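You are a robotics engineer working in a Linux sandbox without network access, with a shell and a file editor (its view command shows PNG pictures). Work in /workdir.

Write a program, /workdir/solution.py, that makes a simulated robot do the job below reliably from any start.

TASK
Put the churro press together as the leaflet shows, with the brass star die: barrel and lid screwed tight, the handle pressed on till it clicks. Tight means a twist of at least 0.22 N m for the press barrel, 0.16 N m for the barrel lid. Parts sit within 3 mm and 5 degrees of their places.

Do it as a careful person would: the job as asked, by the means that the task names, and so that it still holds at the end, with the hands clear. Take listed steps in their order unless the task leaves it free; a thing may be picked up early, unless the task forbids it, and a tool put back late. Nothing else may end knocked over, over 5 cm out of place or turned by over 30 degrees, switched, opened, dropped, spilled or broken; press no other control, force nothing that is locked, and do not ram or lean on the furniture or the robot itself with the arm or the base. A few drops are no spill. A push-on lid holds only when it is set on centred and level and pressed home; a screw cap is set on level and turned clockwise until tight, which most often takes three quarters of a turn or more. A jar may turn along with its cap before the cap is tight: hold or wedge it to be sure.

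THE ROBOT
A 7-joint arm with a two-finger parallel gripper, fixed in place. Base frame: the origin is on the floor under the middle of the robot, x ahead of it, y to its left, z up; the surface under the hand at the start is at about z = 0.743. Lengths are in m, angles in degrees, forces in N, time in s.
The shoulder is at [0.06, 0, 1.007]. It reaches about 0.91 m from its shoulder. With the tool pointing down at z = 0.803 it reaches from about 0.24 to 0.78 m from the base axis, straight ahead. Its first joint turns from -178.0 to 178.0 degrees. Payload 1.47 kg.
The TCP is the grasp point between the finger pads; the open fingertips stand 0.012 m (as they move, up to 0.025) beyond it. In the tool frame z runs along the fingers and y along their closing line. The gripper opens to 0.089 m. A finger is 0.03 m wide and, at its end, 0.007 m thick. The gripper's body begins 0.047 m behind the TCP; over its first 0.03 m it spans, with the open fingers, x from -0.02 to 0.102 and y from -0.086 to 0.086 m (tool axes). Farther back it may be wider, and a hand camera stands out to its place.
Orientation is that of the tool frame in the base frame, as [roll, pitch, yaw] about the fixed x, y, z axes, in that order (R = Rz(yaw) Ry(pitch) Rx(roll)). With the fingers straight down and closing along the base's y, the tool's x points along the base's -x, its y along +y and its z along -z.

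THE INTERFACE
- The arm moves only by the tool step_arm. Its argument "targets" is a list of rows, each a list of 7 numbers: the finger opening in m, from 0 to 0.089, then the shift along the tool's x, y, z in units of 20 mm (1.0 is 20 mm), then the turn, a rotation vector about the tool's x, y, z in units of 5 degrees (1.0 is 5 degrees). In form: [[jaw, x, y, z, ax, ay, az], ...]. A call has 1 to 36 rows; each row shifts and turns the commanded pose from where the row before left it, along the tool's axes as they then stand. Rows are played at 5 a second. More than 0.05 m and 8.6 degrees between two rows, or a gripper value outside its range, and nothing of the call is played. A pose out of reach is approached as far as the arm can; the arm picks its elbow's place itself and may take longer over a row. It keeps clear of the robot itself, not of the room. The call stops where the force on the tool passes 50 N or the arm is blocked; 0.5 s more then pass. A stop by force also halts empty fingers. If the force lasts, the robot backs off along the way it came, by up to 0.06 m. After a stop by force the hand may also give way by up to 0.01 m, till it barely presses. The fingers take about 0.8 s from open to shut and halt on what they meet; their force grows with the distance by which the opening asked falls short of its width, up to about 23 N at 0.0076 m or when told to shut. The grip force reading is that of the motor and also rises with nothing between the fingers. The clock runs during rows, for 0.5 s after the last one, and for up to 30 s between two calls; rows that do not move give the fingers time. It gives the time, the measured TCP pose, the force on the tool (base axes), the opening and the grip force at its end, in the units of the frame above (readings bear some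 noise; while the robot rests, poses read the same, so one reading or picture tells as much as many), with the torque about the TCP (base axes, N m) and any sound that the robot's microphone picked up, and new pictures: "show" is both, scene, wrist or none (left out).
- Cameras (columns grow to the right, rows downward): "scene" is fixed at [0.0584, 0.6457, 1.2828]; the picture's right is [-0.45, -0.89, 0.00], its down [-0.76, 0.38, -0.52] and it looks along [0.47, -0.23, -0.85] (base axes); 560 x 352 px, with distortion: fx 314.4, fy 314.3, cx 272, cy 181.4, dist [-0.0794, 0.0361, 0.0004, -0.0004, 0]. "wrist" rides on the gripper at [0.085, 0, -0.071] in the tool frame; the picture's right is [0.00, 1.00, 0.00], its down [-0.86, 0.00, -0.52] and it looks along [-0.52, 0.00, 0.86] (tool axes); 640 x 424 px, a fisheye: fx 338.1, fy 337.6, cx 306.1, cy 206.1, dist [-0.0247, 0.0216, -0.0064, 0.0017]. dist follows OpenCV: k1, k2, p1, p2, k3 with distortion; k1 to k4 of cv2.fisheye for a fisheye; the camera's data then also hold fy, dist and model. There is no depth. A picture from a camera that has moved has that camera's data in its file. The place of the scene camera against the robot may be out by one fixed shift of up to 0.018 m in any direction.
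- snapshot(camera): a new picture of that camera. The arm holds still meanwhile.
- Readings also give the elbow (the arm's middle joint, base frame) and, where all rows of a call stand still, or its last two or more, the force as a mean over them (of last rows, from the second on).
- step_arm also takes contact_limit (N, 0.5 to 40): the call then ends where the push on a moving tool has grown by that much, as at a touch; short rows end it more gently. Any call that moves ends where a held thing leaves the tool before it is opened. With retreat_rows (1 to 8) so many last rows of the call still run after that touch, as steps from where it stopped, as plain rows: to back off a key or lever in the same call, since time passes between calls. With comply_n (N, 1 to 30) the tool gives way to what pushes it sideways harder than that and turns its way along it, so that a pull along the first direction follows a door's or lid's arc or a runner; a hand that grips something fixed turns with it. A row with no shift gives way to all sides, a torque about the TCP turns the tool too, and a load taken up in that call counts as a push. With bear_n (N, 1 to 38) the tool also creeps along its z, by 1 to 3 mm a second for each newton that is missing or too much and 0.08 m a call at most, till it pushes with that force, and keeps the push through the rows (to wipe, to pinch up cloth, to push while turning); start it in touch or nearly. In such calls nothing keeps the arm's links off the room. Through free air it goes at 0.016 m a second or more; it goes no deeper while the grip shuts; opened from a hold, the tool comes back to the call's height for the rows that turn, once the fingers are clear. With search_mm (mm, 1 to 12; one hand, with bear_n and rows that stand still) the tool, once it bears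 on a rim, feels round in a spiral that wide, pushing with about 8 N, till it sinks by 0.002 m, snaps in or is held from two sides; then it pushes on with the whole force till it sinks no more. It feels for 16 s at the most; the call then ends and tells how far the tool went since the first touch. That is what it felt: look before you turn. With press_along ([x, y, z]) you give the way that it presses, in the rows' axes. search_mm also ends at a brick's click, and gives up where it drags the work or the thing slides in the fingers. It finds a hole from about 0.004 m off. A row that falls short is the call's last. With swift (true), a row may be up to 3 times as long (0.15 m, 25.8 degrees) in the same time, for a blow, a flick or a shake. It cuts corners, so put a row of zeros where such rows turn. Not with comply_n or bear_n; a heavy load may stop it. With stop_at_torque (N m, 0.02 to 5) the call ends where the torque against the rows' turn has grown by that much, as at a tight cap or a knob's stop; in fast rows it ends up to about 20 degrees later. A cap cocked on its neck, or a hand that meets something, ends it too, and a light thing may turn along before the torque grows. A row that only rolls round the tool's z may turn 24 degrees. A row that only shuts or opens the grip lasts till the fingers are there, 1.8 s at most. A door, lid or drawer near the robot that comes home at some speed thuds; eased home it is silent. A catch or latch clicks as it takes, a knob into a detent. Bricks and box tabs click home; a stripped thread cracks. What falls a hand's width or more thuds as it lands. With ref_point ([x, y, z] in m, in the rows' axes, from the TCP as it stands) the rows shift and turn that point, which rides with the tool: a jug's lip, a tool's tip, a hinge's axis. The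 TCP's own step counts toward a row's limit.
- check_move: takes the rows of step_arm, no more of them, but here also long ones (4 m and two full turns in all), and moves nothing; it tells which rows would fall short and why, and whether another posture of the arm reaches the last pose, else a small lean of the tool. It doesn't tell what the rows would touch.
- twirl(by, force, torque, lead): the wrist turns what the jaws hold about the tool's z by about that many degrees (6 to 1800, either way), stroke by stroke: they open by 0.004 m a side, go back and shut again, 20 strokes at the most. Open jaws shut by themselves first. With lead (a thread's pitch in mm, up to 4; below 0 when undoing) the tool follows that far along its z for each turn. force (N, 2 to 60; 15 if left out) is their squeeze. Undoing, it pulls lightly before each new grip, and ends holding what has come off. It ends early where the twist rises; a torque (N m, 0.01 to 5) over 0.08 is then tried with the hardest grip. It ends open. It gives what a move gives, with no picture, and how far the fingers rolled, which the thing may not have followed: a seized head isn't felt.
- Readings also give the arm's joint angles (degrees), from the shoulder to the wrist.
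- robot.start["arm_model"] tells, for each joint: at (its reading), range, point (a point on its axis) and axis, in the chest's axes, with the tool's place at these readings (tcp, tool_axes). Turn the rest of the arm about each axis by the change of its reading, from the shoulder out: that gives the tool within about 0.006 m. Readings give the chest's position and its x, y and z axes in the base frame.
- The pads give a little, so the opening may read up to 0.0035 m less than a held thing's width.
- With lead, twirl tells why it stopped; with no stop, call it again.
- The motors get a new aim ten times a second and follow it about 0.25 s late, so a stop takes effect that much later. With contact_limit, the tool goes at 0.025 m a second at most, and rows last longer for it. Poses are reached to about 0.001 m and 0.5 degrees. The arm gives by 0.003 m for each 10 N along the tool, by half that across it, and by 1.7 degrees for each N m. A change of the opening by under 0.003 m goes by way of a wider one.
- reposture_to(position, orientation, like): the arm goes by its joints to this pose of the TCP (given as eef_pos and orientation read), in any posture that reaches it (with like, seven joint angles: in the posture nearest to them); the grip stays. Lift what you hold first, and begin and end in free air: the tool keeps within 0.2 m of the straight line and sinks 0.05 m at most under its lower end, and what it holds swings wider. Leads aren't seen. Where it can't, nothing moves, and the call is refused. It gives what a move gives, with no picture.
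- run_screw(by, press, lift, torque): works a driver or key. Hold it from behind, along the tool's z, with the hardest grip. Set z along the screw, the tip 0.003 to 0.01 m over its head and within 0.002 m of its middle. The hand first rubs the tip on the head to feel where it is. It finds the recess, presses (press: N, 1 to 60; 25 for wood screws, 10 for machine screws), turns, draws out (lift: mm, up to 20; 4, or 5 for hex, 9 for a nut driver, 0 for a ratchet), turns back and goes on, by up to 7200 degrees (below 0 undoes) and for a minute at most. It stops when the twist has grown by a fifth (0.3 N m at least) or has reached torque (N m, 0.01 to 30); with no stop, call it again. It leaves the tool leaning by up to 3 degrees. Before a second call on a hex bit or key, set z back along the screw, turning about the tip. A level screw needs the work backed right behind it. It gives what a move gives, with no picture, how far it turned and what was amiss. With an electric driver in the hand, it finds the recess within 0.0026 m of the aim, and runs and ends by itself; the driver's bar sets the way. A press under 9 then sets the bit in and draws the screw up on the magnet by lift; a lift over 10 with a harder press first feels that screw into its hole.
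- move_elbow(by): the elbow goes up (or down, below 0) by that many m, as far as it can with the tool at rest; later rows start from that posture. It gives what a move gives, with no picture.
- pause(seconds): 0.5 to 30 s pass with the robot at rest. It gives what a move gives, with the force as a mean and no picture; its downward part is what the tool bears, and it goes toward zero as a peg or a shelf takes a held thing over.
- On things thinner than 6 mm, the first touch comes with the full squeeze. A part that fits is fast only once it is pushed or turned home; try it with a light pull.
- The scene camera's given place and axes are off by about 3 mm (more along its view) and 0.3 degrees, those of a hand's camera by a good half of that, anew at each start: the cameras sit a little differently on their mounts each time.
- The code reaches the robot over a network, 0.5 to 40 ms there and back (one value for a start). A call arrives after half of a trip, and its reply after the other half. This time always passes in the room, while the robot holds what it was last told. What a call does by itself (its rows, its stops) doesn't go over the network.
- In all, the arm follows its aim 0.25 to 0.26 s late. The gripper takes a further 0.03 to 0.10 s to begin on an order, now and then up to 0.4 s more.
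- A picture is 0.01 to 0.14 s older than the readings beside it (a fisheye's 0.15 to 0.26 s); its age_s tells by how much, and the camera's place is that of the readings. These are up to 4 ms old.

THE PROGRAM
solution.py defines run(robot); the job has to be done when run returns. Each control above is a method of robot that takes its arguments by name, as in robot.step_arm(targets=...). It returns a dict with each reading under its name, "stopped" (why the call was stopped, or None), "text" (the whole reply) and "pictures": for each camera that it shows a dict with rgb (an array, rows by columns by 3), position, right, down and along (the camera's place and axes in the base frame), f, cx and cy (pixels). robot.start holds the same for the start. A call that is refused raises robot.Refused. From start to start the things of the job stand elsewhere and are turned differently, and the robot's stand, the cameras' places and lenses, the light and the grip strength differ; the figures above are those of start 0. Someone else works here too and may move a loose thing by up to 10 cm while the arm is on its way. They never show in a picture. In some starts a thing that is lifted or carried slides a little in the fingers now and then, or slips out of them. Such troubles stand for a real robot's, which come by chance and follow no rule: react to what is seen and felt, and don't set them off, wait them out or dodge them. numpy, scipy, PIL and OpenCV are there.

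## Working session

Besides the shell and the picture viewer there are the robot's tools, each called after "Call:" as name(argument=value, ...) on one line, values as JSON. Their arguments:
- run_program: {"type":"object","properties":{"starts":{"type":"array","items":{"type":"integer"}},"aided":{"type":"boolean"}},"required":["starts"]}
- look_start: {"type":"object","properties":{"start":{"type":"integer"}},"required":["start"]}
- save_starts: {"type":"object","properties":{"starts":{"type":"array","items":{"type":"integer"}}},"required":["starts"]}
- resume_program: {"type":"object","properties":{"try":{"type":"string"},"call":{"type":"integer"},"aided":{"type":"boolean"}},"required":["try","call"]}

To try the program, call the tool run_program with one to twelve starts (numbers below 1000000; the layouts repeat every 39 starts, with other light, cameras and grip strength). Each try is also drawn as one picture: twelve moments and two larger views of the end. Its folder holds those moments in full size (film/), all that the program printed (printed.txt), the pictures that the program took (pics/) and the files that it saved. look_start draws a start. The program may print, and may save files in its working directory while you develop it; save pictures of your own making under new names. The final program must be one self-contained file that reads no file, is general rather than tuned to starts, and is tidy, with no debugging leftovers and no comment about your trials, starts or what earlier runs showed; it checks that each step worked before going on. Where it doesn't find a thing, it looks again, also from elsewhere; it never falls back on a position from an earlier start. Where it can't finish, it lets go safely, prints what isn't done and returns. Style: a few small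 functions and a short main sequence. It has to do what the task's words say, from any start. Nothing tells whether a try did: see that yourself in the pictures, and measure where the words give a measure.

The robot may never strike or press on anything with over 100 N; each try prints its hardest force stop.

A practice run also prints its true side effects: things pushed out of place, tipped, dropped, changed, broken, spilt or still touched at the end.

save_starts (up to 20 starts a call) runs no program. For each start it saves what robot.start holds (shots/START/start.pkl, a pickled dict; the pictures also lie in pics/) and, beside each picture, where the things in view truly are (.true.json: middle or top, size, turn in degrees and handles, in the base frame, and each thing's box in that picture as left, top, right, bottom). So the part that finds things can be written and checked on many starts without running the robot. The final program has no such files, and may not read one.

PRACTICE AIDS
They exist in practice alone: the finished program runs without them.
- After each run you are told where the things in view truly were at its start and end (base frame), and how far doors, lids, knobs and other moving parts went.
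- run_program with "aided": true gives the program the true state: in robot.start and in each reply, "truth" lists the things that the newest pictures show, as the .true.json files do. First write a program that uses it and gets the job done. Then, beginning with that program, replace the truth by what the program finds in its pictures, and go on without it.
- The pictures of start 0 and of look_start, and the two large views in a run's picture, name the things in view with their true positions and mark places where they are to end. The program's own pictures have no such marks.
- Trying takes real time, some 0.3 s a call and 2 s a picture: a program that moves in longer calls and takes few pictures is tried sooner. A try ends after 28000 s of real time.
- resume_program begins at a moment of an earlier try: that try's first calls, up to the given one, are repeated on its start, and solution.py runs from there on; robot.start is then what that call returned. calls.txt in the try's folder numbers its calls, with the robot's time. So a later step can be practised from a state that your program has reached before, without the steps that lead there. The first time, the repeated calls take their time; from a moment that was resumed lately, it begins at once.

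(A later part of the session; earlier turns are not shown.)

```bash
cd /workdir; cat src/d_survey.py src/e_plan.py
```

```text
# ---------------------------------------------------------------- finding things

MAT_HALF = 0.168, 0.26


def grid(half, cell):
    x, y = (np.arange(-round(h / cell), round(h / cell) + 1) * cell for h in half)
    return np.dstack([*np.meshgrid(x, y), np.zeros((len(y), len(x)))])


def find_mat(pictures):
    """The mat's pose (x away from the robot) and the gains that give it its usual colour, or None."""
    points = grid((0.9, 1.0), 0.005) + TABLE * UP
    colours = np.array([sample(p['rgb'], project(p, camera_pose(p).local(points))) for p in pictures], float)
    r, g, b = np.moveaxis(colours, -1, 0)
    green = (g > 1.12 * r) & (g > 1.05 * b) & (g > 30)
    labels, count = ndimage.label(ndimage.binary_opening(green.any(0), iterations=2))
    mat = labels == 1 + np.argmax(np.bincount(labels.ravel(), minlength=2)[1:])
    if mat.sum() < 2000:
        return None
    (x, y), size, angle = cv2.minAreaRect(points[mat][:, :2].astype(np.float32))
    centre, yaw = np.array([x, y, TABLE]), angle + 90.0 * (size[0] > size[1])
    yaw += 180 * (level(yaw) @ (centre - SHOULDER) < 0)
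    return Pose(centre, turn(yaw * UP)), MAT_RGB / np.median(colours[green & mat], 0)


class Survey:
    """Several views from above, laid over each other in level layers over the mat."""
    CELL, STEP, HALF = 0.002, 0.004, (0.28, 0.40)

    def __init__(self, views, mat):
        self.views, self.mat, self.layers = views, mat, {}
        self.points = grid(self.HALF, self.CELL)

    def flatten(self, view, z, *images):
        """Images of a view, laid on the level plane z over the mat."""
        coarse = view.pixels(self.mat.carry(self.points[::10, ::10] + z * UP))
        rows, columns = np.indices(self.points.shape[:2]) / 10
        pixels = sample(coarse.astype(np.float32), np.dstack([columns, rows]))
        return [sample(image, pixels) for image in images]

    def edges(self, index):
        """Edge directions (as doubled angles) on which the views agree in one layer."""
        if index not in self.layers:
            total = count = 0
            for view in self.views:
                rgb, free = self.flatten(view, index * self.STEP, view.rgb, view.free)
                dx, dy = (cv2.Sobel(rgb, -1, *order, scale=1 / 8) for order in ((1, 0), (0, 1)))
                xx, xy, yy = (cv2.transform(v, np.ones((1, 3))) for v in (dx * dx, dx * dy, dy * dy))
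                total, count = total + free * (xx - yy + 2j * xy) / (xx + yy + 8 ** 2), count + free
            self.layers[index] = (total / np.maximum(count, 2)).astype(np.complex64)
        return self.layers[index]

    def match(self, part, rest):
        """How well the part, lying as rest, fits the edges at each place on the mat."""
        points, tangents = outline(part.solids, rest.local(100 * UP), 0.006)
        points, tangents = rest.carry(points), tangents @ rest.R.T
        score = np.zeros(self.points.shape[:2], np.float32)
        for point, tangent in zip(points, tangents):
            layer = self.edges(round(point[2] / self.STEP))
            agree = (layer * np.complex64(-(tangent[0] - 1j * tangent[1]) ** 2)).real
            score += np.roll(agree, -np.round(point[1::-1] / self.CELL).astype(int), (0, 1))
        return score / len(points)

    def candidates(self, part, rests):
        found = []
        for tilt, height in rests:
            for yaw in np.arange(0, 360 if tilt % 180 else part.period, 12) if tilt % 180 or part.period else [0]:
                rest = Pose(height * UP, turn(yaw * UP) @ turn([0, tilt, 0]))
                score = self.match(part, rest)
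                peaks = np.flatnonzero(score == cv2.dilate(score, np.ones((9, 9))))
                peaks = peaks[np.argsort(-score.flat[peaks])[:25]]
                poses = self.mat @ rest.shifted(self.points.reshape(-1, 3)[peaks])
                shares = colour_share(self.views, part, poses)
                found += [(s, Pose(p, poses.R)) for s, p in zip(score.flat[peaks] * shares, poses.p)]
        return [pose for _, pose in sorted(found, key=lambda f: -f[0])]

    def find(self, part, rests=None):
        """The part's likeliest pose and how well it fits."""
        tried, best = [], (None, 0.0)
        for guess in self.candidates(part, rests or part.rests)[:30]:
            if len(tried) < 5 and best[1] < 0.45 and all(np.linalg.norm(guess.p - p) > 0.008 for p in tried):
                tried.append(guess.p)
                spin = 5 if part.period or guess.axis[2] < 0.9 else 0
                pose, quality = fit_pose(self.views, part.solids, guess, (0.002, 0.002, 0.0015, 5, 5, spin), tries=24)
                best = max(best, (pose, quality * colour_fit(self.views, part, pose)), key=lambda f: f[1])
        return best

    def find_stand(self, fitted):
        """The same for the stand with the parts that are on it: first its neck, then the way it faces."""
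        neck, press = self.candidates(with_parts(NECK, fitted), NECK.rests)[0], with_parts(STAND, fitted)
        poses = Pose(neck.p, turn(np.outer(np.arange(0, 360, 3), UP)))
        shares = ndimage.uniform_filter1d(colour_share(self.views, press, poses), 9, mode='wrap')
        guess = Pose(neck.p, poses.R[shares.argmax()])
        pose, quality = fit_pose(self.views, press.solids, guess, (0.003, 0.003, 0, 0, 0, 6))
        return pose, quality * colour_fit(self.views, press, pose)

    def clutter(self, things):
        """Distances from whatever else lies low on the table, in layers over the mat."""
        floor, taken = [], []
        for view in self.views:
            known = np.any([view.covered(part.solids, pose, 3) for part, pose in things], 0)
            grey = has_colour(view.rgb, (*STEEL[:2], (25, 400)))
            green = has_colour(view.rgb, GREEN)
            floor.append(np.dstack([green, grey, ~known]).astype(np.float32) * view.free[..., None])
        off_mat = (np.abs(self.points[..., :2]) > np.array(MAT_HALF) - 0.010).any(-1)
        for index in range(1, 10):
            seen = np.array([self.flatten(v, index * self.STEP, f)[0] > 0.5 for v, f in zip(self.views, floor)])
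            bare = seen[..., 0] | seen[..., 1] & off_mat
            filled = ((seen[..., 2] & ~bare).sum(0) >= 2) & ~bare.any(0)
            taken.append(ndimage.binary_opening(filled, np.ones((2, 2))))
        taken = np.logical_and.accumulate(taken[:1] + taken)
        return ndimage.distance_transform_edt(~taken, (self.STEP, self.CELL, self.CELL))


# ---------------------------------------------------------------- planning

SLACK = 0.006           # gap between each open finger and the part
DISH_DROP = 0.078       # how far in front of the neck the dish is set down
YAWS = np.arange(0, 360, 10.0)


def hold(part, yaws, pitch=0.0, shift=0.0, depth=1.0):
    """Hand poses in the part's frame: turned by yaws, pitched about the closing line, slid along the pads."""
    R = turn(np.multiply.outer(yaws, UP)) @ turn([0, pitch, 0]) @ np.diag([1.0, -1.0, -1.0])
    return Pose(part.grip * UP + R @ [shift, 0, depth * part.depth - fingertip(part.width)], R)


def holds(part):
    """Ways to hold the part with their costs, the plainest first."""
    ways = [(0.12 * abs(pitch) + 300 * abs(shift) + 6 * (1 - depth), pitch, shift, depth)
            for pitch in (0, *(s * p for p in (7, 14, 21, 28, 35, 42, 50, 58, 66) for s in (1, -1)))
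            for shift in (0, -0.008, 0.008) for depth in (1, 0.6)]
    yaws = np.array([0.0, 180.0]) if part.period else YAWS
    return [(cost, hold(part, yaws, *way)) for cost, *way in sorted(ways)]


class Bench:
    """What is known of the table: where the things are, and how near the hand comes to them."""

    def __init__(self, mat):
        self.mat, self.stand, self.clutter = mat, None, None
        self.loose, self.fitted, self.barred = {}, [], []
        self.held = None        # the part in the fingers and the hand's pose in its frame
        self.drawn = False      # the stand has been drawn nearer
        self.entry = 0.0        # the dish is slid in from this far aside of the stand's front

    def seat(self, part, height=None):
        return self.stand.shifted((part.seat if height is None else height) * UP)

    def press(self):
        return [(STAND, self.stand)] + [(part, self.seat(part)) for part in self.fitted]

    def things(self, but=None):
        return [thing for thing in self.press() + list(self.loose.items()) if thing[0] is not but]

    def in_press(self, pose):
        return np.linalg.norm((pose.p - self.stand.p)[:2]) < 0.02

    def offset(self, part):
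        """Where a part is from its place in the press, in the stand's axes; far off unless it is upright."""
        if part not in self.loose or angle_between(self.loose[part].axis, UP) > 4:
            return np.ones(3)
        return self.seat(part).local(self.loose[part].p)

    def seated(self, part):
        x, y, z = self.offset(part)
        askew = part.period and abs(self.loose[part].R[:, 0] @ self.stand.R[:, 1]) > np.sin(np.radians(4))
        return np.hypot(x, y) < 0.0022 and -0.003 < z < 0.0018 and not askew

    def landed(self, part):
        """True if the part is on the press, ready to be screwed or slid home."""
        x, y, z = self.offset(part)
        if part is DISH:
            return abs(x) < max(0.004, -1.1 * y) and np.hypot(x, y) < DISH_DROP + 0.012 and abs(z) < 0.003
        return np.hypot(x, y) < 0.0022 and -0.003 < z < part.landing - part.seat + 0.0018

    def shortfall(self, points, margins, but):
        """For each row of points: by how many mm they come too near to things; going into them counts more."""
        local = self.mat.local(points)
        x, z = local[..., 0], local[..., 2]
        leaflet = np.maximum((MAT_HALF[0] + 0.025 - x) * 0.81 + z * 0.59, z - 0.265)
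        cells = np.round([z / Survey.STEP, *((local[..., k] + Survey.HALF[k]) / Survey.CELL for k in (1, 0))])
        inside = [np.clip(c, 0, n - 1).astype(int) for c, n in zip(cells, self.clutter.shape)]
        clutter = self.clutter[tuple(inside)] + np.maximum(cells[0] - inside[0], 0) * Survey.STEP
        total = 0
        for weight, gap, margin in ((1, nearest(self.things(but), points), margins), (0.5, leaflet, margins),
                                    (1, clutter, margins), (1, z + 0.0005, margins - 0.004)):
            short = np.maximum(margin - gap, 0) + 3 * np.maximum(np.minimum(margin, 0.001) - gap, 0)
            total = total + 1000 * weight * (short.max(-1) + 5 * short.mean(-1))
        return total

    def crowding(self, hands, width, but=None, slack=SLACK, load=(), spare=0.0):
        """Cost of each hand pose by nearness to things. load: points carried; spare: room wished on top."""
        links = fingers(width, slack)
        groups = [(wire(links[:2], 0.011), 0.004), (wire(links[2:], 0.02), 0.007), (wire(HAND_BODY, 0.03), 0.012),
                  (np.reshape(load, (-1, 3)), 0.008)]
        wrists, forearms, _ = posture(hands)
        arms = [(wrists - along * forearms)[:, None] + np.vstack([ring(0.045, -0.03, 5), -0.06 * UP])
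                for along in (0, 0.08, 0.16)]
        points = np.hstack([hands.carry(np.vstack([g[0] for g in groups])), *arms])
        margins = np.concatenate([np.full(len(points), margin) for points, margin in groups] + [[0.025] * 18])
        return self.shortfall(points, margins + np.reshape(spare, (-1, 1)), but)

    def cost(self, hands, *sizes, **options):
        """The crowding of poses to stop in; infinite out of reach, and higher where a try has failed."""
        costs, good = np.full(len(hands.p), np.inf), reachable(hands)
        if good.any():
            costs[good] = self.crowding(hands[good], *sizes, **options)
        for bad in self.barred:
            alike = (np.abs(hands.R[..., 1] @ bad.R[:, 1]) > 0.93) & (hands.axis @ bad.axis > 0.97)
            costs += 25 * (alike & (np.linalg.norm(hands.p - bad.p, axis=1) < 0.05))
        return costs

    def spot(self, part):
        """Where the part is set down."""
        ahead = self.stand.R @ level(self.entry - 90) * DISH_DROP * (part is DISH)
        return self.seat(part, part.landing).shifted(ahead)

    def placings(self, part, grip):
        """Poses for the part on that spot, and their costs with this grip."""
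        yaws = np.array([0.0, 180.0]) if part.period else YAWS
        poses = self.spot(part) @ Pose(np.zeros((len(yaws), 3)), turn(np.outer(yaws, UP)))
        return poses, sum(self.cost((poses @ grip).shifted(rise * UP), part.width, part)
                          for rise in (part.give, part.mouth - part.landing + 0.008))

    def plan_place(self, part, grip, hand):
        poses, costs = self.placings(part, grip)
        if costs.min() > 60:
            raise Trouble(f'the {part.name} cannot be put on as it is held')
        return poses[np.argmin(costs + 0.05 * angle_between((poses @ grip).R[..., 0], hand.R[:, 0]))]

    def plan_grasp(self, part, hand):
        """The grip (hand in the part's frame) that best suits both picking and placing."""
        best, best_cost = None, np.inf
        for cost, grips in holds(part):
            if cost >= best_cost:
                break
            hands = self.loose[part] @ grips
            cost = cost + self.cost(hands, part.width, part)
            if cost.min() >= best_cost:
                continue
            cost += self.placings(part, grips[0])[1].min() + 0.004 * angle_between(hands.R[..., 0], hand.R[:, 0])
            cost += 0.5 * self.cost(backed(hands, 0.035), part.width, part)
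            cost += 0.5 * self.cost(hands.shifted(0.02 * UP), part.width, part)
            if cost.min() < best_cost:
                best, best_cost = grips[cost.argmin()], cost.min()
        note('plan', part, round(best_cost, 1), best and round(float(angle_between(best.axis, -UP))))
        if best is None:
            raise Trouble(f'the {part.name} is out of reach')
        return best

    def plan_push(self, start, bound=np.inf):
        """The cost of pushing the dish from start to its place with the shut hand, and the hand before and after."""
        tips, way = wire(fingers(0.0)[:2], 0.004), unit((self.stand.p - start) * [1, 1, 0])
        sides, yaws = (v.ravel() for v in np.meshgrid(np.arange(-90, 91, 15), np.arange(0, 360, 15)))
        best = bound, None, None
        for lean in range(20, 63, 6):
            along = level(heading(way) + sides) * np.sin(np.radians(lean)) - UP * np.cos(np.radians(lean))
            R = hand_axes(heading(way) + yaws, along)
            points = Pose(np.zeros(3), R).carry(tips)
            low = points[..., 2].min(1)
            lead = np.where(points[..., 2] < low[:, None] + 0.012, points @ way, -1)
            weights = np.exp((lead - lead.max(1, keepdims=True)) / 0.0005)
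            weights /= weights.sum(1, keepdims=True)
            touch = (points * weights[..., None]).sum(1)
            breadth = np.sqrt((((points - touch[:, None]) @ np.cross(UP, way)) ** 2 * weights).sum(1))
            touch[:, 2] = low
            ends = Pose(self.seat(DISH).p - DISH.width / 2 * way + 0.003 * UP - touch, R)
            starts = ends.shifted((start - self.stand.p) * [1, 1, 0] - 0.006 * way)
            cost = 0.15 * lean + 0.01 * np.abs(sides) + 1000 * (0.004 - breadth).clip(0)
            for hands in (ends, starts):
                cost[cost < best[0]] += self.cost(hands[cost < best[0]], 0.0, DISH, 0.0)
            if cost.min() < best[0]:
                best = cost.min(), starts[cost.argmin()], ends[cost.argmin()]
        return best

    def plan_entry(self):
        """Chooses the side from which the dish is slid in, as near the front as the arm can manage."""
        best, best_cost = 0.0, np.inf
        for self.entry in (0.0, 20.0, -20.0, 38.0, -38.0):
            detour = 0.2 * abs(self.entry)
            if detour + 6 < best_cost:
                cost, start, _ = self.plan_push(self.spot(DISH).p, best_cost - detour)
                best, best_cost = (self.entry, cost + detour) if start else (best, best_cost)
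        note('entry', best, best_cost)
        self.entry = best

    def load(self):
        """The part in the fingers and its outline in the tool frame."""
        part, grip = self.held or (None, None)
        return part, grip.inverse().carry(wire(part.solids, 0.014)) if part else ()

    def plan_route(self, arm, goal):
        """Poses that lead to the goal over or round whatever stands between, or None."""
        (part, load), ends, span = self.load(), (arm.pose, goal), (goal.p - arm.pose.p) * [1, 1, 0]
        lowest = max(arm.pose.p[2], goal.p[2], (TABLE + 0.18) * (not part and np.linalg.norm(span) > 0.1))
        ups = [[UP] + [end.axis / end.axis[2]] * int(-0.97 < end.axis[2] < -0.3) for end in ends]
        ways = product(np.arange(0, 0.31, 0.03), (0, 0.1, -0.1, 0.18, -0.18), *ups)
        width = max(arm.width, arm.jaw)
        allowed = self.crowding(stack(ends), width, part, 0.0, load)
        best, best_cost = None, np.inf
        for rise, detour, *up in sorted(ways, key=lambda way: way[0] + abs(way[1])):
            if 60 * (rise + abs(detour)) >= best_cost:
                break
            via = [end.shifted((lowest + rise - end.p[2]) * way) for end, way in zip(ends, up)]
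            if detour:
                via.insert(1, Pose((via[0].p + via[1].p) / 2 + span / 4 + detour * unit(np.cross(UP, span)), goal.R))
            route = [*map(within_reach, via), goal]
            hands = stack(arm.path(route, 0.02, 12))
            far = np.array([np.linalg.norm(hands.p - end.p, axis=1) for end in ends])
            costs = self.crowding(hands, width, part, 0.0, load, np.minimum(far.min(0) / 4, 0.015))
            worst = (costs - (allowed[:, None] * (far < 0.06)).max(0)).max()
            if worst < 18 and worst + 60 * (rise + abs(detour)) < best_cost:
                best, best_cost = route, worst + 60 * (rise + abs(detour))
        note('route', best_cost) if best_cost > 20 else None
        return best

    def plan_hover(self, hand):
        """A pose over the one that sets the held part down, from which to see both it and the press."""
        (part, load), rises = self.load(), np.array([0.03, 0.018, 0.008])
        hands = hand.shifted(np.outer(part.mouth - part.landing + rises, UP))
        hands = Pose(hands.p, np.array([hand.R] * 3))
        return hands[np.argmin(self.cost(hands, part.width, part, 0.0, load) - 200 * rises)]

    def plan_rest(self, hand):
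        """A pose of the hand that stands the held part on a free patch of the mat."""
        (part, load), grip = self.load(), self.held[1]
        spots = self.mat.carry(grid(np.subtract(MAT_HALF, 0.04), 0.03).reshape(-1, 3))
        room = self.shortfall(spots[:, None] + np.vstack([ring(0.03, 0.005), ring(0.015, 0.005, 6)]), 0.02, part)
        room += 20 * np.linalg.norm(spots - hand.p, axis=1) - 100 * np.linalg.norm(spots - self.stand.p, axis=1).clip(0, 0.22)
        best = np.argsort(room)[:10].repeat(12)
        hands = Pose(spots[best], turn(np.outer(np.tile(YAWS[::3], 10), UP))) @ grip
        costs = room[best] + self.cost(hands.shifted(0.003 * UP), part.width, part, spare=0.005)
        return hands[np.argmin(costs + 0.01 * angle_between(hands.R[..., 0], hand.R[:, 0]))]

    def plan_look(self, arm, target, views):
        """A free pose of the open hand that shows a point well, from another side than the views do."""
        leans = [-UP] + [unit(level(way) * slope - UP) for slope in (0.35, 0.7) for way in np.arange(0, 360, 45.0)]
        R = np.vstack([hand_axes(YAWS[::3], np.tile(lean, (12, 1))) for lean in leans])
        best, best_cost = arm.pose, np.inf
        for aside, back in ((0, 0.07), (0, 0.11), (0.05, 0.11), (0.05, 0.16), (0.08, 0.24)):
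            hands = Pose(target + R @ [aside, 0, -back], R)
            sights = unit((hands @ arm.mount).p - target)
            cost = 60 * back + 0.05 * angle_between(hands.axis, -UP) + 0.15 * abs(angle_between(sights, UP) - 35)
            cost += 0.5 * Rotation.from_matrix(arm.pose.R.T @ R).magnitude()
            cost += 0.3 * (25 - angle_between(hands.axis, posture(hands)[1])).clip(0)
            for view in views:
                cost += 0.25 * (55 - angle_between(sights, unit(view.camera.p - target))).clip(0)
            rays = target + sights[:, None] * np.linspace(0.04, 0.2, 17)[:, None]
            cost += 3 * (nearest(self.things(), rays) < 0.004).sum(1)
            for some in np.array_split(np.argsort(cost), 8):
                if cost[some[0]] < best_cost:
                    total = cost[some] + self.cost(hands[some], OPEN, slack=0.0, spare=0.015)
                    if total.min() < best_cost:
                        best, best_cost = hands[some[total.argmin()]], total.min()
        return best

    def plan_shift(self):
        """A pose close by for the stand, if work on it would be at the arm's limit where it is, or None."""
        def strain(stands):
            neck = stands.p - SHOULDER
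            aside = np.abs(wrap(heading(-stands.R[..., 1]) - heading(neck)))
            limit = np.interp(aside, [0, 40, 90], [0.58, 0.62, 0.665])
            return 1000 * (np.hypot(neck[..., 0], neck[..., 1]) - limit).clip(0)

        if strain(self.stand) < 3:
            return None
        ways, lengths, turns = (v.ravel() for v in np.meshgrid(
            heading(SHOULDER - self.stand.p) + np.arange(-60, 61, 12), np.arange(0.01, 0.043, 0.008), [0, -11, 11, -22, 22]))
        plate = STAND.solids[2]
        middles = self.stand.carry(plate.centre[None] * [1, 1, 0]) + level(ways) * lengths[:, None]
        R = turn(np.outer(turns, UP)) @ self.stand.R
        stands = Pose(middles - R @ (plate.centre * [1, 1, 0]), R)
        rim = wire([plate], 0.008)
        costs = 2 * self.shortfall(stands.carry(rim[rim[:, 2] > 0.005]), 0.005, STAND)
        return stands[np.argmin(costs + strain(stands) + 50 * lengths + 0.15 * np.abs(turns))]
```

```bash
cd /workdir; cat src/f_act.py dev/wrap.py; cat tmp/sum.sh tmp/ed.py
```

```text
# ---------------------------------------------------------------- looking about

def travel(arm, bench, goal):
    """Takes the hand to the goal, gently at the end; if there is no way, bars the goal and gives False."""
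    route = bench.plan_route(arm, goal)
    if not (route and arm.can_follow(route)):
        note('barred', bool(route), arm.joints)
        bench.barred.append(goal)
        return False
    last = route[-2].p - goal.p
    near = goal.shifted(unit(last) * min(np.linalg.norm(last), 0.05))
    arm.go(*route[:-1], near, step=[0.015] + [0.03] * (len(route) - 2) + [0.02])
    arm.go(goal, step=0.005, contact_limit=12)
    return True


def rise(arm):
    """Draws the hand back along its fingers, then up over everything on the table."""
    back = within_reach(backed(arm.pose, np.clip(TABLE + 0.3 - arm.pose.p[2], 0, 0.1)))
    arm.go(back, within_reach(back.shifted(max(TABLE + 0.34 - back.p[2], 0) * UP)), step=0.025)


def locate_mat(arm):
    """Finds the mat in the first pictures, else in pictures from all round."""
    found = find_mat(arm.robot.start['pictures'].values())
    for bearing in (0, 50, -50):
        if not found:
            arm.go(Pose(0.3 * level(bearing) + 1.15 * UP, hand_axes(bearing, unit(level(bearing) - UP))))
            found = find_mat([arm.look().picture])
    if not found:
        raise Trouble('the work mat is not in sight')
    mat, arm.gain = found
    return mat


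def survey(arm, mat, attempt):
    """Five views of the mat from above; each attempt takes them from other places."""
    rise(arm)
    arm.unwind()
    arm.jaw, views, out = 0.0, [], mat.R[:, 0]
    middle = mat.p + (0.44 + 0.03 * (attempt % 2)) * UP + 0.04 * min(attempt, 1) * level(137.0 * attempt)
    for ahead, aside, lean in ((-0.07, 0.15, 0.3), (0.07, 0.15, 0.55), (0, 0, 0.45),
                               (-0.07, -0.15, 0.3), (0.07, -0.15, 0.55)):
        R = hand_axes(heading(out), unit(lean * out - UP))
        arm.go(within_reach(Pose(middle + mat.R @ [ahead, aside, 0] - R @ arm.mount.p, R)))
        views.append(arm.look())
    return Survey(views, (find_mat([view.picture for view in views]) or [mat])[0])


def take_stock(arm, bench, attempt):
    """Finds the stand, the parts that are not on it yet, and whatever else lies about."""
    found = survey(arm, bench.mat, attempt)
    bench.mat, (stand, quality) = found.mat, found.find_stand(bench.fitted)
    note('stand', quality, stand)
    if quality < 0.2:
        raise Trouble('the stand is not in sight')
    bench.stand, known, bench.loose = stand, bench.loose, {}
    for part in PARTS[len(bench.fitted):]:
        pose, quality = found.find(part)
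        if part in known:
            pose, quality = max((pose, quality), locate(found.views, bench, part, known[part]), key=score)
        note('found', part, quality, pose)
        if quality > 0.2:
            bench.loose[part] = pose
    bench.clutter = found.clutter(bench.things())
    return found.views


def look_at(arm, bench, target, count):
    """Views of a point from so many sides."""
    arm.jaw, views = OPEN, []
    for _ in range(count + 4):
        if travel(arm, bench, bench.plan_look(arm, target, views)):
            views.append(arm.look())
            watch_tall(views[-1], bench)
        if len(views) == count:
            return views
    raise Trouble('there is no way to a good view')


def watch_tall(view, bench):
    """Makes sure that the tall parts in plain view still stand where they were, lest the hand run into one."""
    for part, pose in bench.loose.items():
        if part.height > 0.1 and not bench.in_press(pose):
            points = pose.carry(wire(part.solids, 0.015))
            rays = points[:, None] + (view.camera.p - points)[:, None] * np.linspace(0.05, 0.9, 30)[:, None]
            shown = sample(view.free, view.pixels(points)[None])[0] * (nearest(bench.things(part), rays).min(1) > 0)
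            if shown.mean() > 0.7 and locate([view], bench, part, pose)[1] < 0.1:
                raise Trouble(f'the {part.name} is not where it was')


def calibrate(arm, bench, views):
    """Corrects the camera's place on the hand by fitting the stand to views from all sides."""
    views, before = look_at(arm, bench, bench.stand.p + 0.06 * UP, 3) + views, replace(arm.mount)
    stand, _ = fit_pose(views, STAND.solids, bench.stand, (0.002, 0.002, 0.0002, 0, 0, 1),
                        mount_spread=(0.002, 0.002, 0.002, 0.15, 0.15, 0.15))
    note('calibrated', stand, [round(float(agreement(view, STAND, stand)), 2) for view in views])
    if min(agreement(view, STAND, stand) for view in views) < 0.25:
        arm.mount = before
        raise Trouble('the stand is not where it was')
    bench.stand, arm.calibrated = stand, True


def agreement(view, part, pose, others=()):
    """The share of the part's outline that lies on edges in the view."""
    return fit_pose([view], part.solids, pose, (0,) * 6, others, tries=1)[1]


def score(found):
    return found[1]


def refit(views, part, guess, spread, others=(), axes=np.eye(3)):
    """The part's pose near a guess, or farther off if that fits badly, and how well the last view agrees."""
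    best = guess, 0.0
    for scale in (1, 3, 7):
        if best[1] < 0.45:
            pose, quality = fit_pose(views, part.solids, guess, np.multiply(spread, scale), others, axes=axes)
            best = max(best, (pose, quality / (1 + 0.05 * scale)), key=score)
    return best[0], agreement(views[-1], part, best[0], others)


def locate(views, bench, part, guess):
    """The same for a part that rests somewhere; one that seems nearly upright is taken to be so."""
    spin, others = 4 if part.period or guess.axis[2] < 0.9 else 0, bench.things(part)
    pose, quality = refit(views, part, guess, (0.0025, 0.0025, 0.002, 4, 4, spin), others)
    if angle_between(pose.axis, UP) < part.wobble:
        upright = Pose(pose.p + (pose.axis - UP) * part.height / 2, swing(pose.axis, UP) @ pose.R)
        pose, _ = fit_pose(views, part.solids, upright, (0.0005, 0.0005, 0.0005, 0, 0, spin / 4), others, tries=4)
    return pose, quality * (1.0 if bench.in_press(pose) else colour_fit(views[-1:], part, pose))


def locate_press(views, bench, others=()):
    press = with_parts(STAND, bench.fitted)
    pose, quality = refit(views, press, bench.stand, (0.001, 0.001, 0, 0, 0, 1), others)
    note('press', quality, pose)
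    if quality < 0.25:
        raise Trouble('the press is not where it was')
    bench.stand = pose


def inspect(arm, bench, part):
    """Looks from two sides how a part that was let go sits on the press."""
    views = look_at(arm, bench, bench.loose[part].p + part.height * UP, 2)
    locate_press(views, bench, [(part, bench.loose[part])])
    pose, quality = locate(views, bench, part, bench.loose[part])
    note('inspect', part, quality, pose)
    if quality < 0.15:
        raise Trouble(f'the {part.name} is not where it was let go')
    bench.loose[part] = pose


# ---------------------------------------------------------------- handling

def close_on(arm, bench, part, hand):
    """Goes in along the fingers and grips; if that fails, comes out again, bars the pose and gives False."""
    arm.settle(backed(hand, 0.035))
    outside = arm.pose
    if not arm.feel(0.034 * hand.axis):
        arm.settle(hand)
    note('reached', part, (hand.p - arm.pose.p) @ hand.R)
    if (hand.p - arm.pose.p) @ hand.axis < 0.0025:
        arm.grip(0.0)
        note('gripped', part, arm.width)
        if abs(arm.width - part.width) < 0.004:
            return True
    arm.grip(part.width + 2 * SLACK)
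    arm.go(outside, step=0.01)
    bench.barred.append(hand)
    return False


def let_go(arm, bench):
    bench.held = None
    arm.grip(arm.width + 2 * SLACK)
    arm.go(backed(arm.pose, 0.035), step=0.01)


def free_hand(arm, bench):
    """Stands a part that is still in the fingers on the mat."""
    if arm.holding and bench.held:
        hand = bench.plan_rest(arm.pose)
        if not travel(arm, bench, hand.shifted(0.03 * UP)):
            raise Trouble(f'there is no way to put the {bench.held[0].name} down')
        arm.feel(-0.05 * UP)
        bench.loose[bench.held[0]] = arm.pose @ bench.held[1].inverse()
    if arm.holding:
        let_go(arm, bench)
    bench.held = None


def draw_nearer(arm, bench):
    """Slides the stand a little toward the robot, by its neck, where the arm's reach calls for that."""
    goal = None if bench.drawn else bench.plan_shift()
    note('shift', goal)
    if goal is None:
        return
    yaws = heading(bench.stand.local(goal.p)) + np.array([90.0, -90.0])
    grips = hold(NECK, yaws)
    grip = grips[np.argmin(sum(bench.cost(stand @ grips, NECK.width, STAND) for stand in (bench.stand, goal)))]
    arm.jaw = NECK.width + 2 * SLACK
    if travel(arm, bench, backed(bench.stand @ grip, 0.035)) and close_on(arm, bench, NECK, bench.stand @ grip):
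        bench.drawn = True
        arm.move(goal @ grip, step=0.003, twist=1.5, contact_limit=30)
        bench.stand = Pose(arm.pose.p * [1, 1, 0] + TABLE * UP, goal.R)
        let_go(arm, bench)
        locate_press(look_at(arm, bench, bench.stand.p + 0.06 * UP, 2), bench)


def fetch(arm, bench, part):
    """Looks at the part closely and picks it up."""
    def relocate():
        bench.loose[part], quality = locate(views, bench, part, bench.loose[part])
        note('located', part, quality, bench.loose[part])
        if quality < 0.15:
            raise Trouble(f'the {part.name} is not where it was')

    if part not in bench.loose:
        raise Trouble(f'the {part.name} is not in sight')
    if any(other.height > 0.1 for other in bench.loose):
        look_at(arm, bench, bench.loose[part].p + 0.11 * UP, 1)
    for _ in range(4):
        views = look_at(arm, bench, bench.loose[part].p + bench.loose[part].axis * part.grip, 2)
        relocate()
        grip = bench.plan_grasp(part, arm.pose)
        arm.jaw = part.width + 2 * SLACK
        if travel(arm, bench, backed(bench.loose[part] @ grip, 0.035)):
            views.append(arm.look())
            relocate()
            if close_on(arm, bench, part, bench.loose[part] @ grip):
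                bench.held = part, bench.loose[part].inverse() @ arm.pose
                return arm.go(arm.pose.shifted(0.03 * UP), step=0.008)
    raise Trouble(f'the {part.name} could not be picked up')


def check_grip(view, part, grip):
    """The grip as the view shows it, for a part may slide in the fingers."""
    spread = 0.0015, 0.0003, 0.002, 0.7, 3, 3 if part.period else 0
    pose, quality = refit([view], part, view.hand @ grip.inverse(), spread, axes=view.hand.R)
    note('held', part, quality, pose, (view.hand.inverse() @ pose).p - grip.inverse().p)
    if quality < 0.2:
        raise Trouble(f'the {part.name} does not sit in the fingers as it should')
    return pose.inverse() @ view.hand


def lower(arm, part, grip, place):
    """Lowers the held part from over the press to its place, feeling round if it sticks; True if it got there."""
    def over():
        return (arm.pose @ grip.inverse()).p[2] - place.p[2]

    start = part.mouth - part.landing + 0.005
    arm.settle((place @ grip).shifted(start * UP), grip.inverse().p)
    arm.sounds = []
    arm.feel(-(start + 0.002) * UP)
    note('lowered', part, over(), arm.force, arm.stopped)
    if over() > part.give + 0.003 * (part is HANDLE):
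        arm.still(3, bear_n=5, search_mm=3, press_along=(-UP @ arm.pose.R).tolist())
        note('searched', part, over(), arm.force, arm.stopped)
        if over() > part.give:
            arm.feel(-(over() + 0.002) * UP)
            note('lowered', part, over(), arm.force, arm.stopped)
    if part is HANDLE and over() < 0.006 and not arm.sounds:
        arm.feel(-0.01 * UP, 14.0)
        note('pressed', part, over(), arm.force, arm.sounds)
    return over() <= part.give


def put_on(arm, bench):
    """Carries the held part to the press, sets it in its place and lets go."""
    part, grip = bench.held
    for _ in range(5):
        if not travel(arm, bench, bench.plan_hover(bench.plan_place(part, grip, arm.pose) @ grip)):
            continue
        view = arm.look()
        bench.held = _, grip = part, check_grip(view, part, grip)
        locate_press([view], bench, [(part, view.hand @ grip.inverse())])
        place = bench.plan_place(part, grip, arm.pose)
        aimed = (place @ grip).R.T @ arm.pose.R
        if Rotation.from_matrix(aimed).magnitude() < np.radians(8) and lower(arm, part, grip, place):
            bench.loose[part] = place
            let_go(arm, bench)
            return inspect(arm, bench, part)
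    raise Trouble(f'the {part.name} would not go in')


def test_twist(arm, part):
    """Grips and turns on slowly; True once the thread resists with the part's torque."""
    rest = arm.twist(6)
    arm.grip(0.0)
    for _ in range(24):
        arm.go(Pose(arm.pose.p, turn(-0.7 * UP) @ arm.pose.R))
        twist = arm.twist(4) - rest if arm.torque[2] - rest > 0.7 * part.torque else 0.0
        note('twist', round(arm.torque[2] - rest, 2), '%.2f' % twist)
        if twist > 0.9 * part.torque:
            return True
    return False


def screw(arm, bench, part):
    """Turns a part that sits on its thread clockwise until it is tight."""
    for _ in range(3):
        hands = bench.seat(part, min(bench.loose[part].p[2] - TABLE, part.landing)) @ hold(part, YAWS)
        hand = hands[np.argmin(bench.cost(hands, part.width, part) + 0.01 * np.abs(posture(hands)[2] + 60))]
        arm.jaw = part.width + 2 * SLACK
        if travel(arm, bench, backed(hand, 0.035)) and close_on(arm, bench, part, hand):
            arm.twirl(by=360 * THREAD_LENGTH / THREAD_PITCH + 200, force=20, torque=part.torque, lead=1000 * THREAD_PITCH)
            note('twirled', part, arm.stopped, arm.joints[6], arm.pose.p[2], arm.width)
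            tight = test_twist(arm, part)
            bench.loose[part] = bench.seat(part)
            let_go(arm, bench)
            inspect(arm, bench, part)
            if tight:
                return
    raise Trouble(f'the {part.name} did not come tight')


def slide_in(arm, bench):
    """Pushes the dish along the stand's plate, under the die, until it meets the pins."""
    arm.jaw = 0.0
    for _ in range(4):
        cost, start, end = bench.plan_push(bench.loose[DISH].p)
        note('push', cost, start and float(angle_between(start.axis, -UP)))
        if start and travel(arm, bench, backed(start, 0.03)):
            break
    else:
        raise Trouble('there is no way to push the drip dish in')
    way = unit(end.p - start.p)
    arm.settle(backed(start, 0.03))
    if not arm.feel(0.029 * start.axis):
        arm.settle(start)
        if not arm.feel(end.p - start.p - 0.004 * way):
            arm.feel(0.009 * way, 3.0, 0.001)
        bench.loose[DISH] = bench.seat(DISH).shifted(min((arm.pose.p - end.p) @ way, 0) * way)
    note('pushed', (arm.pose.p - end.p) @ way, arm.force, arm.stopped, arm.joints)
    arm.go(start, backed(start, 0.03), step=0.012)
    inspect(arm, bench, DISH)


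def assemble(arm, bench, part):
    """One step of the leaflet, taken up wherever the part is now."""
    if not bench.landed(part):
        if part is DISH:
            bench.plan_entry()
        fetch(arm, bench, part)
        put_on(arm, bench)
    if bench.landed(part) and part.torque:
        screw(arm, bench, part)
    if bench.landed(part) and part is DISH:
        slide_in(arm, bench)
    if not bench.seated(part):
        raise Trouble(f'the {part.name} does not sit right')
    bench.fitted.append(part)
    del bench.loose[part]


def run(robot):
    arm = Arm(robot)
    bench = Bench(locate_mat(arm))
    for attempt in range(16):
        try:
            free_hand(arm, bench)
            views = take_stock(arm, bench, attempt)
            if not arm.calibrated:
                calibrate(arm, bench, views)
            if not bench.fitted:
                draw_nearer(arm, bench)
            for part in PARTS[len(bench.fitted):]:
                assemble(arm, bench, part)
            break
        except Trouble as trouble:
            print(str(trouble)[:70])
            note('TROUBLE', trouble)
    free_hand(arm, bench)
    rise(arm)
    print('left to do:', [part.name for part in PARTS[len(bench.fitted):]])


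# ================= dev wrapper
import pickle, time, traceback
TN={'seal':'barrel seal','star die':'star die','barrel':'press barrel','plunger':'press plunger','lid':'barrel lid','handle':'wooden handle','drip dish':'drip dish','stand':'churro press stand'}
DEV=dict(T={},arm=None,log=[],calls=0,t=0,f=None,last='')
def fmt(a, part):
    if isinstance(a, Part): return a.name
    if isinstance(a, Pose):
        t=DEV['T'].get(TN.get(part.name) if part else 'churro press stand'); s='[%.4f %.4f %.4f t%.1f y%.1f]'%(*a.p,angle_between(a.axis,UP),heading(a.R[:,0]))
        if t and part: s+=' err(%.1f %.1f %.1f) T t%s y%s'%(*(a.p+a.axis*t['size'][2]/2-t['centre'])*1e3,t['tilt'],t['yaw'])
        elif t: s+=' err(%.1f %.1f) y%s'%(*(a.p-0.025*level(t['yaw']+90.)-t['centre'])[:2]*1e3,t['yaw'])
        return s
    if isinstance(a,(float,np.floating)): return '%.4g'%a
    if isinstance(a,np.ndarray): return '('+' '.join('%.1f'%v for v in (a*1e3 if abs(a).max()<0.05 else a))+')'
    return str(a).replace('stopped in row','row').replace('the force on the tool changed by as much as was asked','contact').split('; the commanded')[0][:110]
def note(*a):
    part=next((x for x in a if isinstance(x,Part)),None)
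    if a[0]=='twist' and DEV['last']=='twist': DEV['f'].write(' %s@%s'%a[1:]+('/%s'%DEV['yaws'].split(',')[-1] if DEV.get('yaws') else ''))
    else: DEV['f'].write('\n%d %.0fs '%(DEV['calls'],DEV['t'])+' '.join(fmt(x,part) for x in a))
    DEV['last']=a[0]; DEV['f'].flush()
class Spy:
    def __init__(s,r): s.r=r; s.start=r.start; s.Refused=r.Refused
    def __getattr__(s,n):
        def call(**k):
            r=getattr(s.r,n)(**k); DEV['calls']+=1; DEV['t']=r.get('time',DEV['t'])
            if n=='snapshot':
                for t in r.get('truth',[]):
                    o=DEV['T'].get(t['name'])
                    if o and 'divider' not in t['name'] and np.linalg.norm(np.subtract(t['centre'],o['centre']))>0.004 and not (DEV['arm'].jaw==0 and DEV['arm'].width>0.004): note('truth',t['name'],o['centre'],'->',t['centre'],'tilt',t['tilt'])
                    DEV['T'][t['name']]=t
                a=DEV['arm']; p={k:v for k,v in r['pictures'][k['camera']].items() if k!='rgb'}
                DEV['log'].append(dict(call=DEV['calls'],pic=p,p=a.pose.p,R=a.pose.R,w=a.width,truth=r.get('truth'),mount=(a.mount.p,a.mount.R),gain=a.gain))
            elif n=='check_move':
                if r['stopped']: DEV['f'].write('\n  check: '+str(r['stopped'])[:300])
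            else:
                if n=='reposture_to': note('reposture',DEV['q'],r['joint angles'])
                if abs(r['joint angles'][2])>80 and abs(DEV.get('q',[0]*7)[2])<=80: note('ELBOW',r['joint angles'])
                if r.get('heard'): note('heard',r['heard'])
                if r['stopped'] and (not set(k)&{'contact_limit','bear_n','torque'} or 'left the tool' in r['stopped'] or k.get('contact_limit')==12): note('STOP',r['stopped'],np.array(r['eef_pos']).round(3).tolist())
                DEV['q']=r['joint angles']; DEV['yaws']=','.join('%d'%t['yaw'] for t in r.get('truth',[]) if t['name'] in('press barrel','barrel lid','churro press stand') and t['centre'][2]>0.77)
            return r
        return call
_init=Arm.__init__; _move=Arm.move; _run=run
def init(s,r): DEV['arm']=s; _init(s,r)
def move(s,*g,**k):
    ok=_move(s,*g,**k)
    e=np.linalg.norm(s.pose.p-g[-1].p); a=Rotation.from_matrix(s.pose.R.T@g[-1].R).magnitude()*57.3
    if ok and (e>0.007 or a>2): note('SHORT',e,a,DEV['q'],'model roll',float(posture(g[-1])[2]),'stretch',float(stretch(g[-1])))
    return ok
Arm.__init__=init; Arm.move=move
def run(robot):
    DEV['f']=open('notes.txt','w')
    try: _run(Spy(robot))
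    except Exception: note('CRASH'); DEV['f'].write(traceback.format_exc()); print(traceback.format_exc()[-400:])
    note('end','cpu',time.process_time()); pickle.dump(DEV['log'],open('log.pkl','wb'))
#!/bin/bash
# brief of a batch
for d in /workdir/runs/$1_*; do echo "== $(basename $d) $(tail -1 $d/notes.txt | cut -c1-40)"; grep -E "${2:-TROUBLE|STOP|SHORT|barred|route|ELBOW|CRASH|Error|check:|searched|reposture|heard [^s]}" $d/notes.txt | cut -c1-${3:-170} | head -${4:-14}; done
def sub(f, a, b, n=1):
    f='/workdir/src/'+f if '/' not in f else f
    s=open(f).read(); assert s.count(a)>=1 and (n==0 or s.count(a)==n), (f,a,s.count(a)); open(f,'w').write(s.replace(a,b))
def func(f, name, new):
    """replace a def (top level or method) by new text"""
    import re
    f='/workdir/src/'+f; L=open(f).read().split('\n')
    i=[k for k,l in enumerate(L) if re.match(r'\s*def %s\('%name,l)]; assert len(i)==1,(name,i); i=i[0]
    ind=len(L[i])-len(L[i].lstrip()); j=i+1
    while j<len(L) and (not L[j].strip() or len(L[j])-len(L[j].lstrip())>ind): j+=1
    while not L[j-1].strip(): j-=1
    if not new:
        while j<len(L) and not L[j].strip(): j+=1
    open(f,'w').write('\n'.join(L[:i]+(new.strip('\n').split('\n') if new else [])+L[j:]))
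```

```bash
cd /workdir; grep -n "" runs/020_start0/notes.txt | cut -c1-200 | sed -n '40,110p'
```

```text
40:163 211s press 0.4191 [0.4364 0.4919 0.7431 t0.0 y-45.4] err(0.7 0.2) y-45.0
41:166 217s lowered star die 0.02034 (-0.7 -0.8 -0.6) row 5: contact
42:167 220s searched star die 0.002443 (-0.2 -0.3 -0.5) row 3: it sank and bears again, or is held from two sides
43:174 226s truth star die [0.434, 0.492, 0.856] -> [0.436, 0.492, 0.801] tilt 0
44:179 233s press 0.482 [0.4362 0.4915 0.7431 t0.0 y-45.6] err(0.6 -0.2) y-45.0
45:179 233s inspect star die 0.5413 [0.4352 0.4921 0.7848 t2.7 y44.6] err(-0.0 -0.1 -0.3) T t0 y116.0
46:194 253s located barrel 0.3657 [0.2096 0.4046 0.7430 t0.0 y45.0] err(0.6 -0.4 0.0) T t0 y-139.0
47:194 253s plan barrel 0 0
48:199 258s located barrel 0.3729 [0.2095 0.4047 0.7429 t0.0 y45.0] err(0.5 -0.3 -0.1) T t0 y-139.0
49:210 270s reached barrel (-0.4 0.1 0.6)
50:211 271s gripped barrel 0.0553
51:217 278s held barrel 0.5287 [0.4372 0.4907 0.8400 t0.4 y44.1] err(0.1 0.1 -1.0) T t0 y-141.0 (-0.1 0.4 7.4)
52:217 278s press 0.4706 [0.4362 0.4918 0.7431 t0.0 y-45.5] err(0.5 0.1) y-45.0
53:226 288s lowered barrel -0.0005797 (0.8 0.4 -2.0) row 6: contact
54:233 293s truth press barrel [0.437, 0.491, 0.896] -> [0.436, 0.492, 0.862] tilt 0
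55:238 299s press 0.5551 [0.4361 0.4918 0.7431 t0.0 y-45.4] err(0.4 0.1) y-45.0
56:238 299s inspect barrel 0.6019 [0.4364 0.4919 0.8063 t0.0 y44.5] err(0.4 -0.1 -0.7) T t0 y-140.0
57:258 322s reached barrel (0.2 -0.3 0.5)
58:259 324s gripped barrel 0.0558
59:260 371s twirled barrel the twist at the wrist rose to the torque asked for 82.2 0.904 0.0698
60:272 381s twist 0.2 0.26 0.18@0.29/-149 0.19@0.25/-149 0.23@0.27/-149 0.23@0.24/-149 0.23@0.30/-149 0.24@0.28/-150 0.25@0.27/-150 0.17@0.22/-150 0.15@0.25/-150 0.13@0.19/-150 0.24@0.00/-150 0.11@0.1
61:350 440s truth press barrel [0.436, 0.492, 0.862] -> [0.436, 0.492, 0.856] tilt 0
62:355 447s press 0.4575 [0.4361 0.4918 0.7431 t0.0 y-45.6] err(-0.8 0.4) y-46.0
63:355 447s inspect barrel 0.6046 [0.4366 0.4919 0.8003 t0.0 y-45.4] err(0.6 -0.1 -0.7) T t0 y-150.0
64:369 463s reached barrel (0.1 0.2 -0.2)
65:370 465s gripped barrel 0.0558
66:371 499s twirled barrel the twist at the wrist rose to the torque asked for 5.3 0.9077 0.0698
67:379 505s twist 0.25 0.00 0.32@0.30/-157 0.31@0.35/-157
68:396 518s truth barrel seal [0.436, 0.492, 0.799] -> [0.437, 0.488, 0.799] tilt 0
69:396 518s truth star die [0.436, 0.492, 0.801] -> [0.438, 0.487, 0.801] tilt 0
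70:396 518s truth press barrel [0.436, 0.492, 0.856] -> [0.438, 0.488, 0.856] tilt 0
71:401 526s press 0.4679 [0.4378 0.4873 0.7431 t0.0 y-50.8] err(-0.6 -0.5) y-51.0
72:401 526s inspect barrel 0.5952 [0.4380 0.4873 0.8007 t0.0 y-45.6] err(0.0 -0.7 -0.3) T t0 y-157.0
73:416 546s located plunger 0.6081 [0.1708 0.6994 0.7401 t0.0 y45.0] err(-0.2 0.4 0.1) T t0 y-155.0
74:416 546s plan plunger 0.9 7
75:421 551s located plunger 0.5658 [0.1708 0.6993 0.7403 t0.0 y45.0] err(-0.2 0.3 0.3) T t0 y-155.0
76:434 564s reached plunger (-0.1 0.1 -0.0)
77:435 565s gripped plunger 0.0099
78:441 574s held plunger 0.7379 [0.4369 0.4874 0.9417 t0.4 y49.4] err(0.3 0.1 0.7) T t0 y-150.0 (0.5 -0.4 -0.3)
79:441 574s press 0.4544 [0.4379 0.4875 0.7431 t0.0 y-50.4] err(-0.5 -0.3) y-51.0
80:450 590s lowered plunger 0.0007775 (-0.3 0.5 0.2) row 34: contact
81:457 595s truth press plunger [0.437, 0.487, 1.007] -> [0.438, 0.488, 0.883] tilt 0
82:462 604s press 0.529 [0.4378 0.4872 0.7431 t0.0 y-50.7] err(-0.7 -0.5) y-51.0
83:462 604s inspect plunger 0.3463 [0.4379 0.4870 0.8182 t0.0 y49.6] err(-0.1 -1.0 1.2) T t0 y-151.0
84:472 623s located lid 0.5109 [0.4482 0.3156 0.7428 t0.0 y45.0] err(0.2 -0.4 0.3) T t0 y5.0
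85:472 623s plan lid 0 0
86:477 627s located lid 0.476 [0.4481 0.3156 0.7428 t0.0 y45.0] err(0.1 -0.4 0.3) T t0 y5.0
87:494 643s reached lid (0.5 -0.5 0.5)
88:495 644s gripped lid 0.0576
89:501 652s held lid 0.6344 [0.4382 0.4877 0.9813 t0.6 y49.2] err(-0.7 0.6 0.8) T t0 y9.0 (0.9 0.1 -1.0)
90:501 652s press 0.437 [0.4377 0.4877 0.7431 t0.0 y-50.5] err(-0.7 -0.1) y-51.0
91:510 666s lowered lid 8.417e-05 (0.0 0.2 0.7) row 16: contact
92:517 672s truth barrel lid [0.439, 0.487, 0.992] -> [0.438, 0.488, 0.921] tilt 0
93:522 679s press 0.5586 [0.4380 0.4875 0.7431 t0.0 y-50.8] err(-0.4 -0.3) y-51.0
94:522 679s inspect lid 0.6123 [0.4380 0.4875 0.9084 t0.0 y49.5] err(-0.0 -0.5 -1.1) T t0 y9.0
95:542 703s reached lid (-0.2 0.5 0.3)
96:543 705s gripped lid 0.0574
97:544 753s twirled lid the twist at the wrist rose to the torque asked for 71.3 0.9348 0.0712
98:556 762s twist 0.25 0.26
99:563 768s truth barrel lid [0.438, 0.488, 0.921] -> [0.438, 0.487, 0.915] tilt 0
100:568 775s press 0.4951 [0.4379 0.4870 0.7431 t0.0 y-51.4] err(0.2 -0.4) y-52.0
101:568 775s inspect lid 0.6452 [0.4379 0.4871 0.9026 t0.0 y-50.8] err(-0.1 0.1 -0.9) T t0 y15.0
102:578 794s located handle 0.3216 [0.3048 0.1942 0.7426 t0.0 y121.0] err(-0.2 0.2 0.1) T t0 y121.0
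103:578 794s plan handle 0.1 0
104:583 799s located handle 0.3218 [0.3047 0.1943 0.7428 t0.0 y121.0] err(-0.3 0.3 0.3) T t0 y121.0
105:598 813s reached handle (-0.6 0.2 0.2)
106:599 814s gripped handle 0.0221
107:605 823s held handle 0.5574 [0.4381 0.4869 0.9805 t0.3 y128.8] err(0.1 -0.2 1.0) T t1 y129.0 (0.4 -0.2 -0.7)
108:605 823s press 0.593 [0.4382 0.4872 0.7431 t0.0 y-51.8] err(0.5 -0.2) y-52.0
109:614 832s heard snap
110:614 832s lowered handle 0.0001091 (-0.3 1.1 2.3) None
```

```bash
cd /workdir; ls runs/020_start0 runs/020_start0/film; ls start0 start0/pics; ls shots | head -50
```

```text
runs/020_start0:
calls.txt
film
film.png
log.pkl
notes.txt
pics
printed.txt
solution.py

runs/020_start0/film:
00_0s.png
01_43s.png
02_82s.png
03_112s.png
04_159s.png
05_223s.png
06_313s.png
07_499s.png
08_692s.png
09_835s.png
10_978s.png
11_1112s.png
start0:
pics

start0/pics:
000_scene.json
000_scene.png
000_wrist.json
000_wrist.png
0
1
10
11
12
13
14
15
16
17
18
19
2
20
21
22
23
24
25
26
27
28
29
3
30
31
32
33
34
35
36
37
38
4
5
6
7
8
9
```

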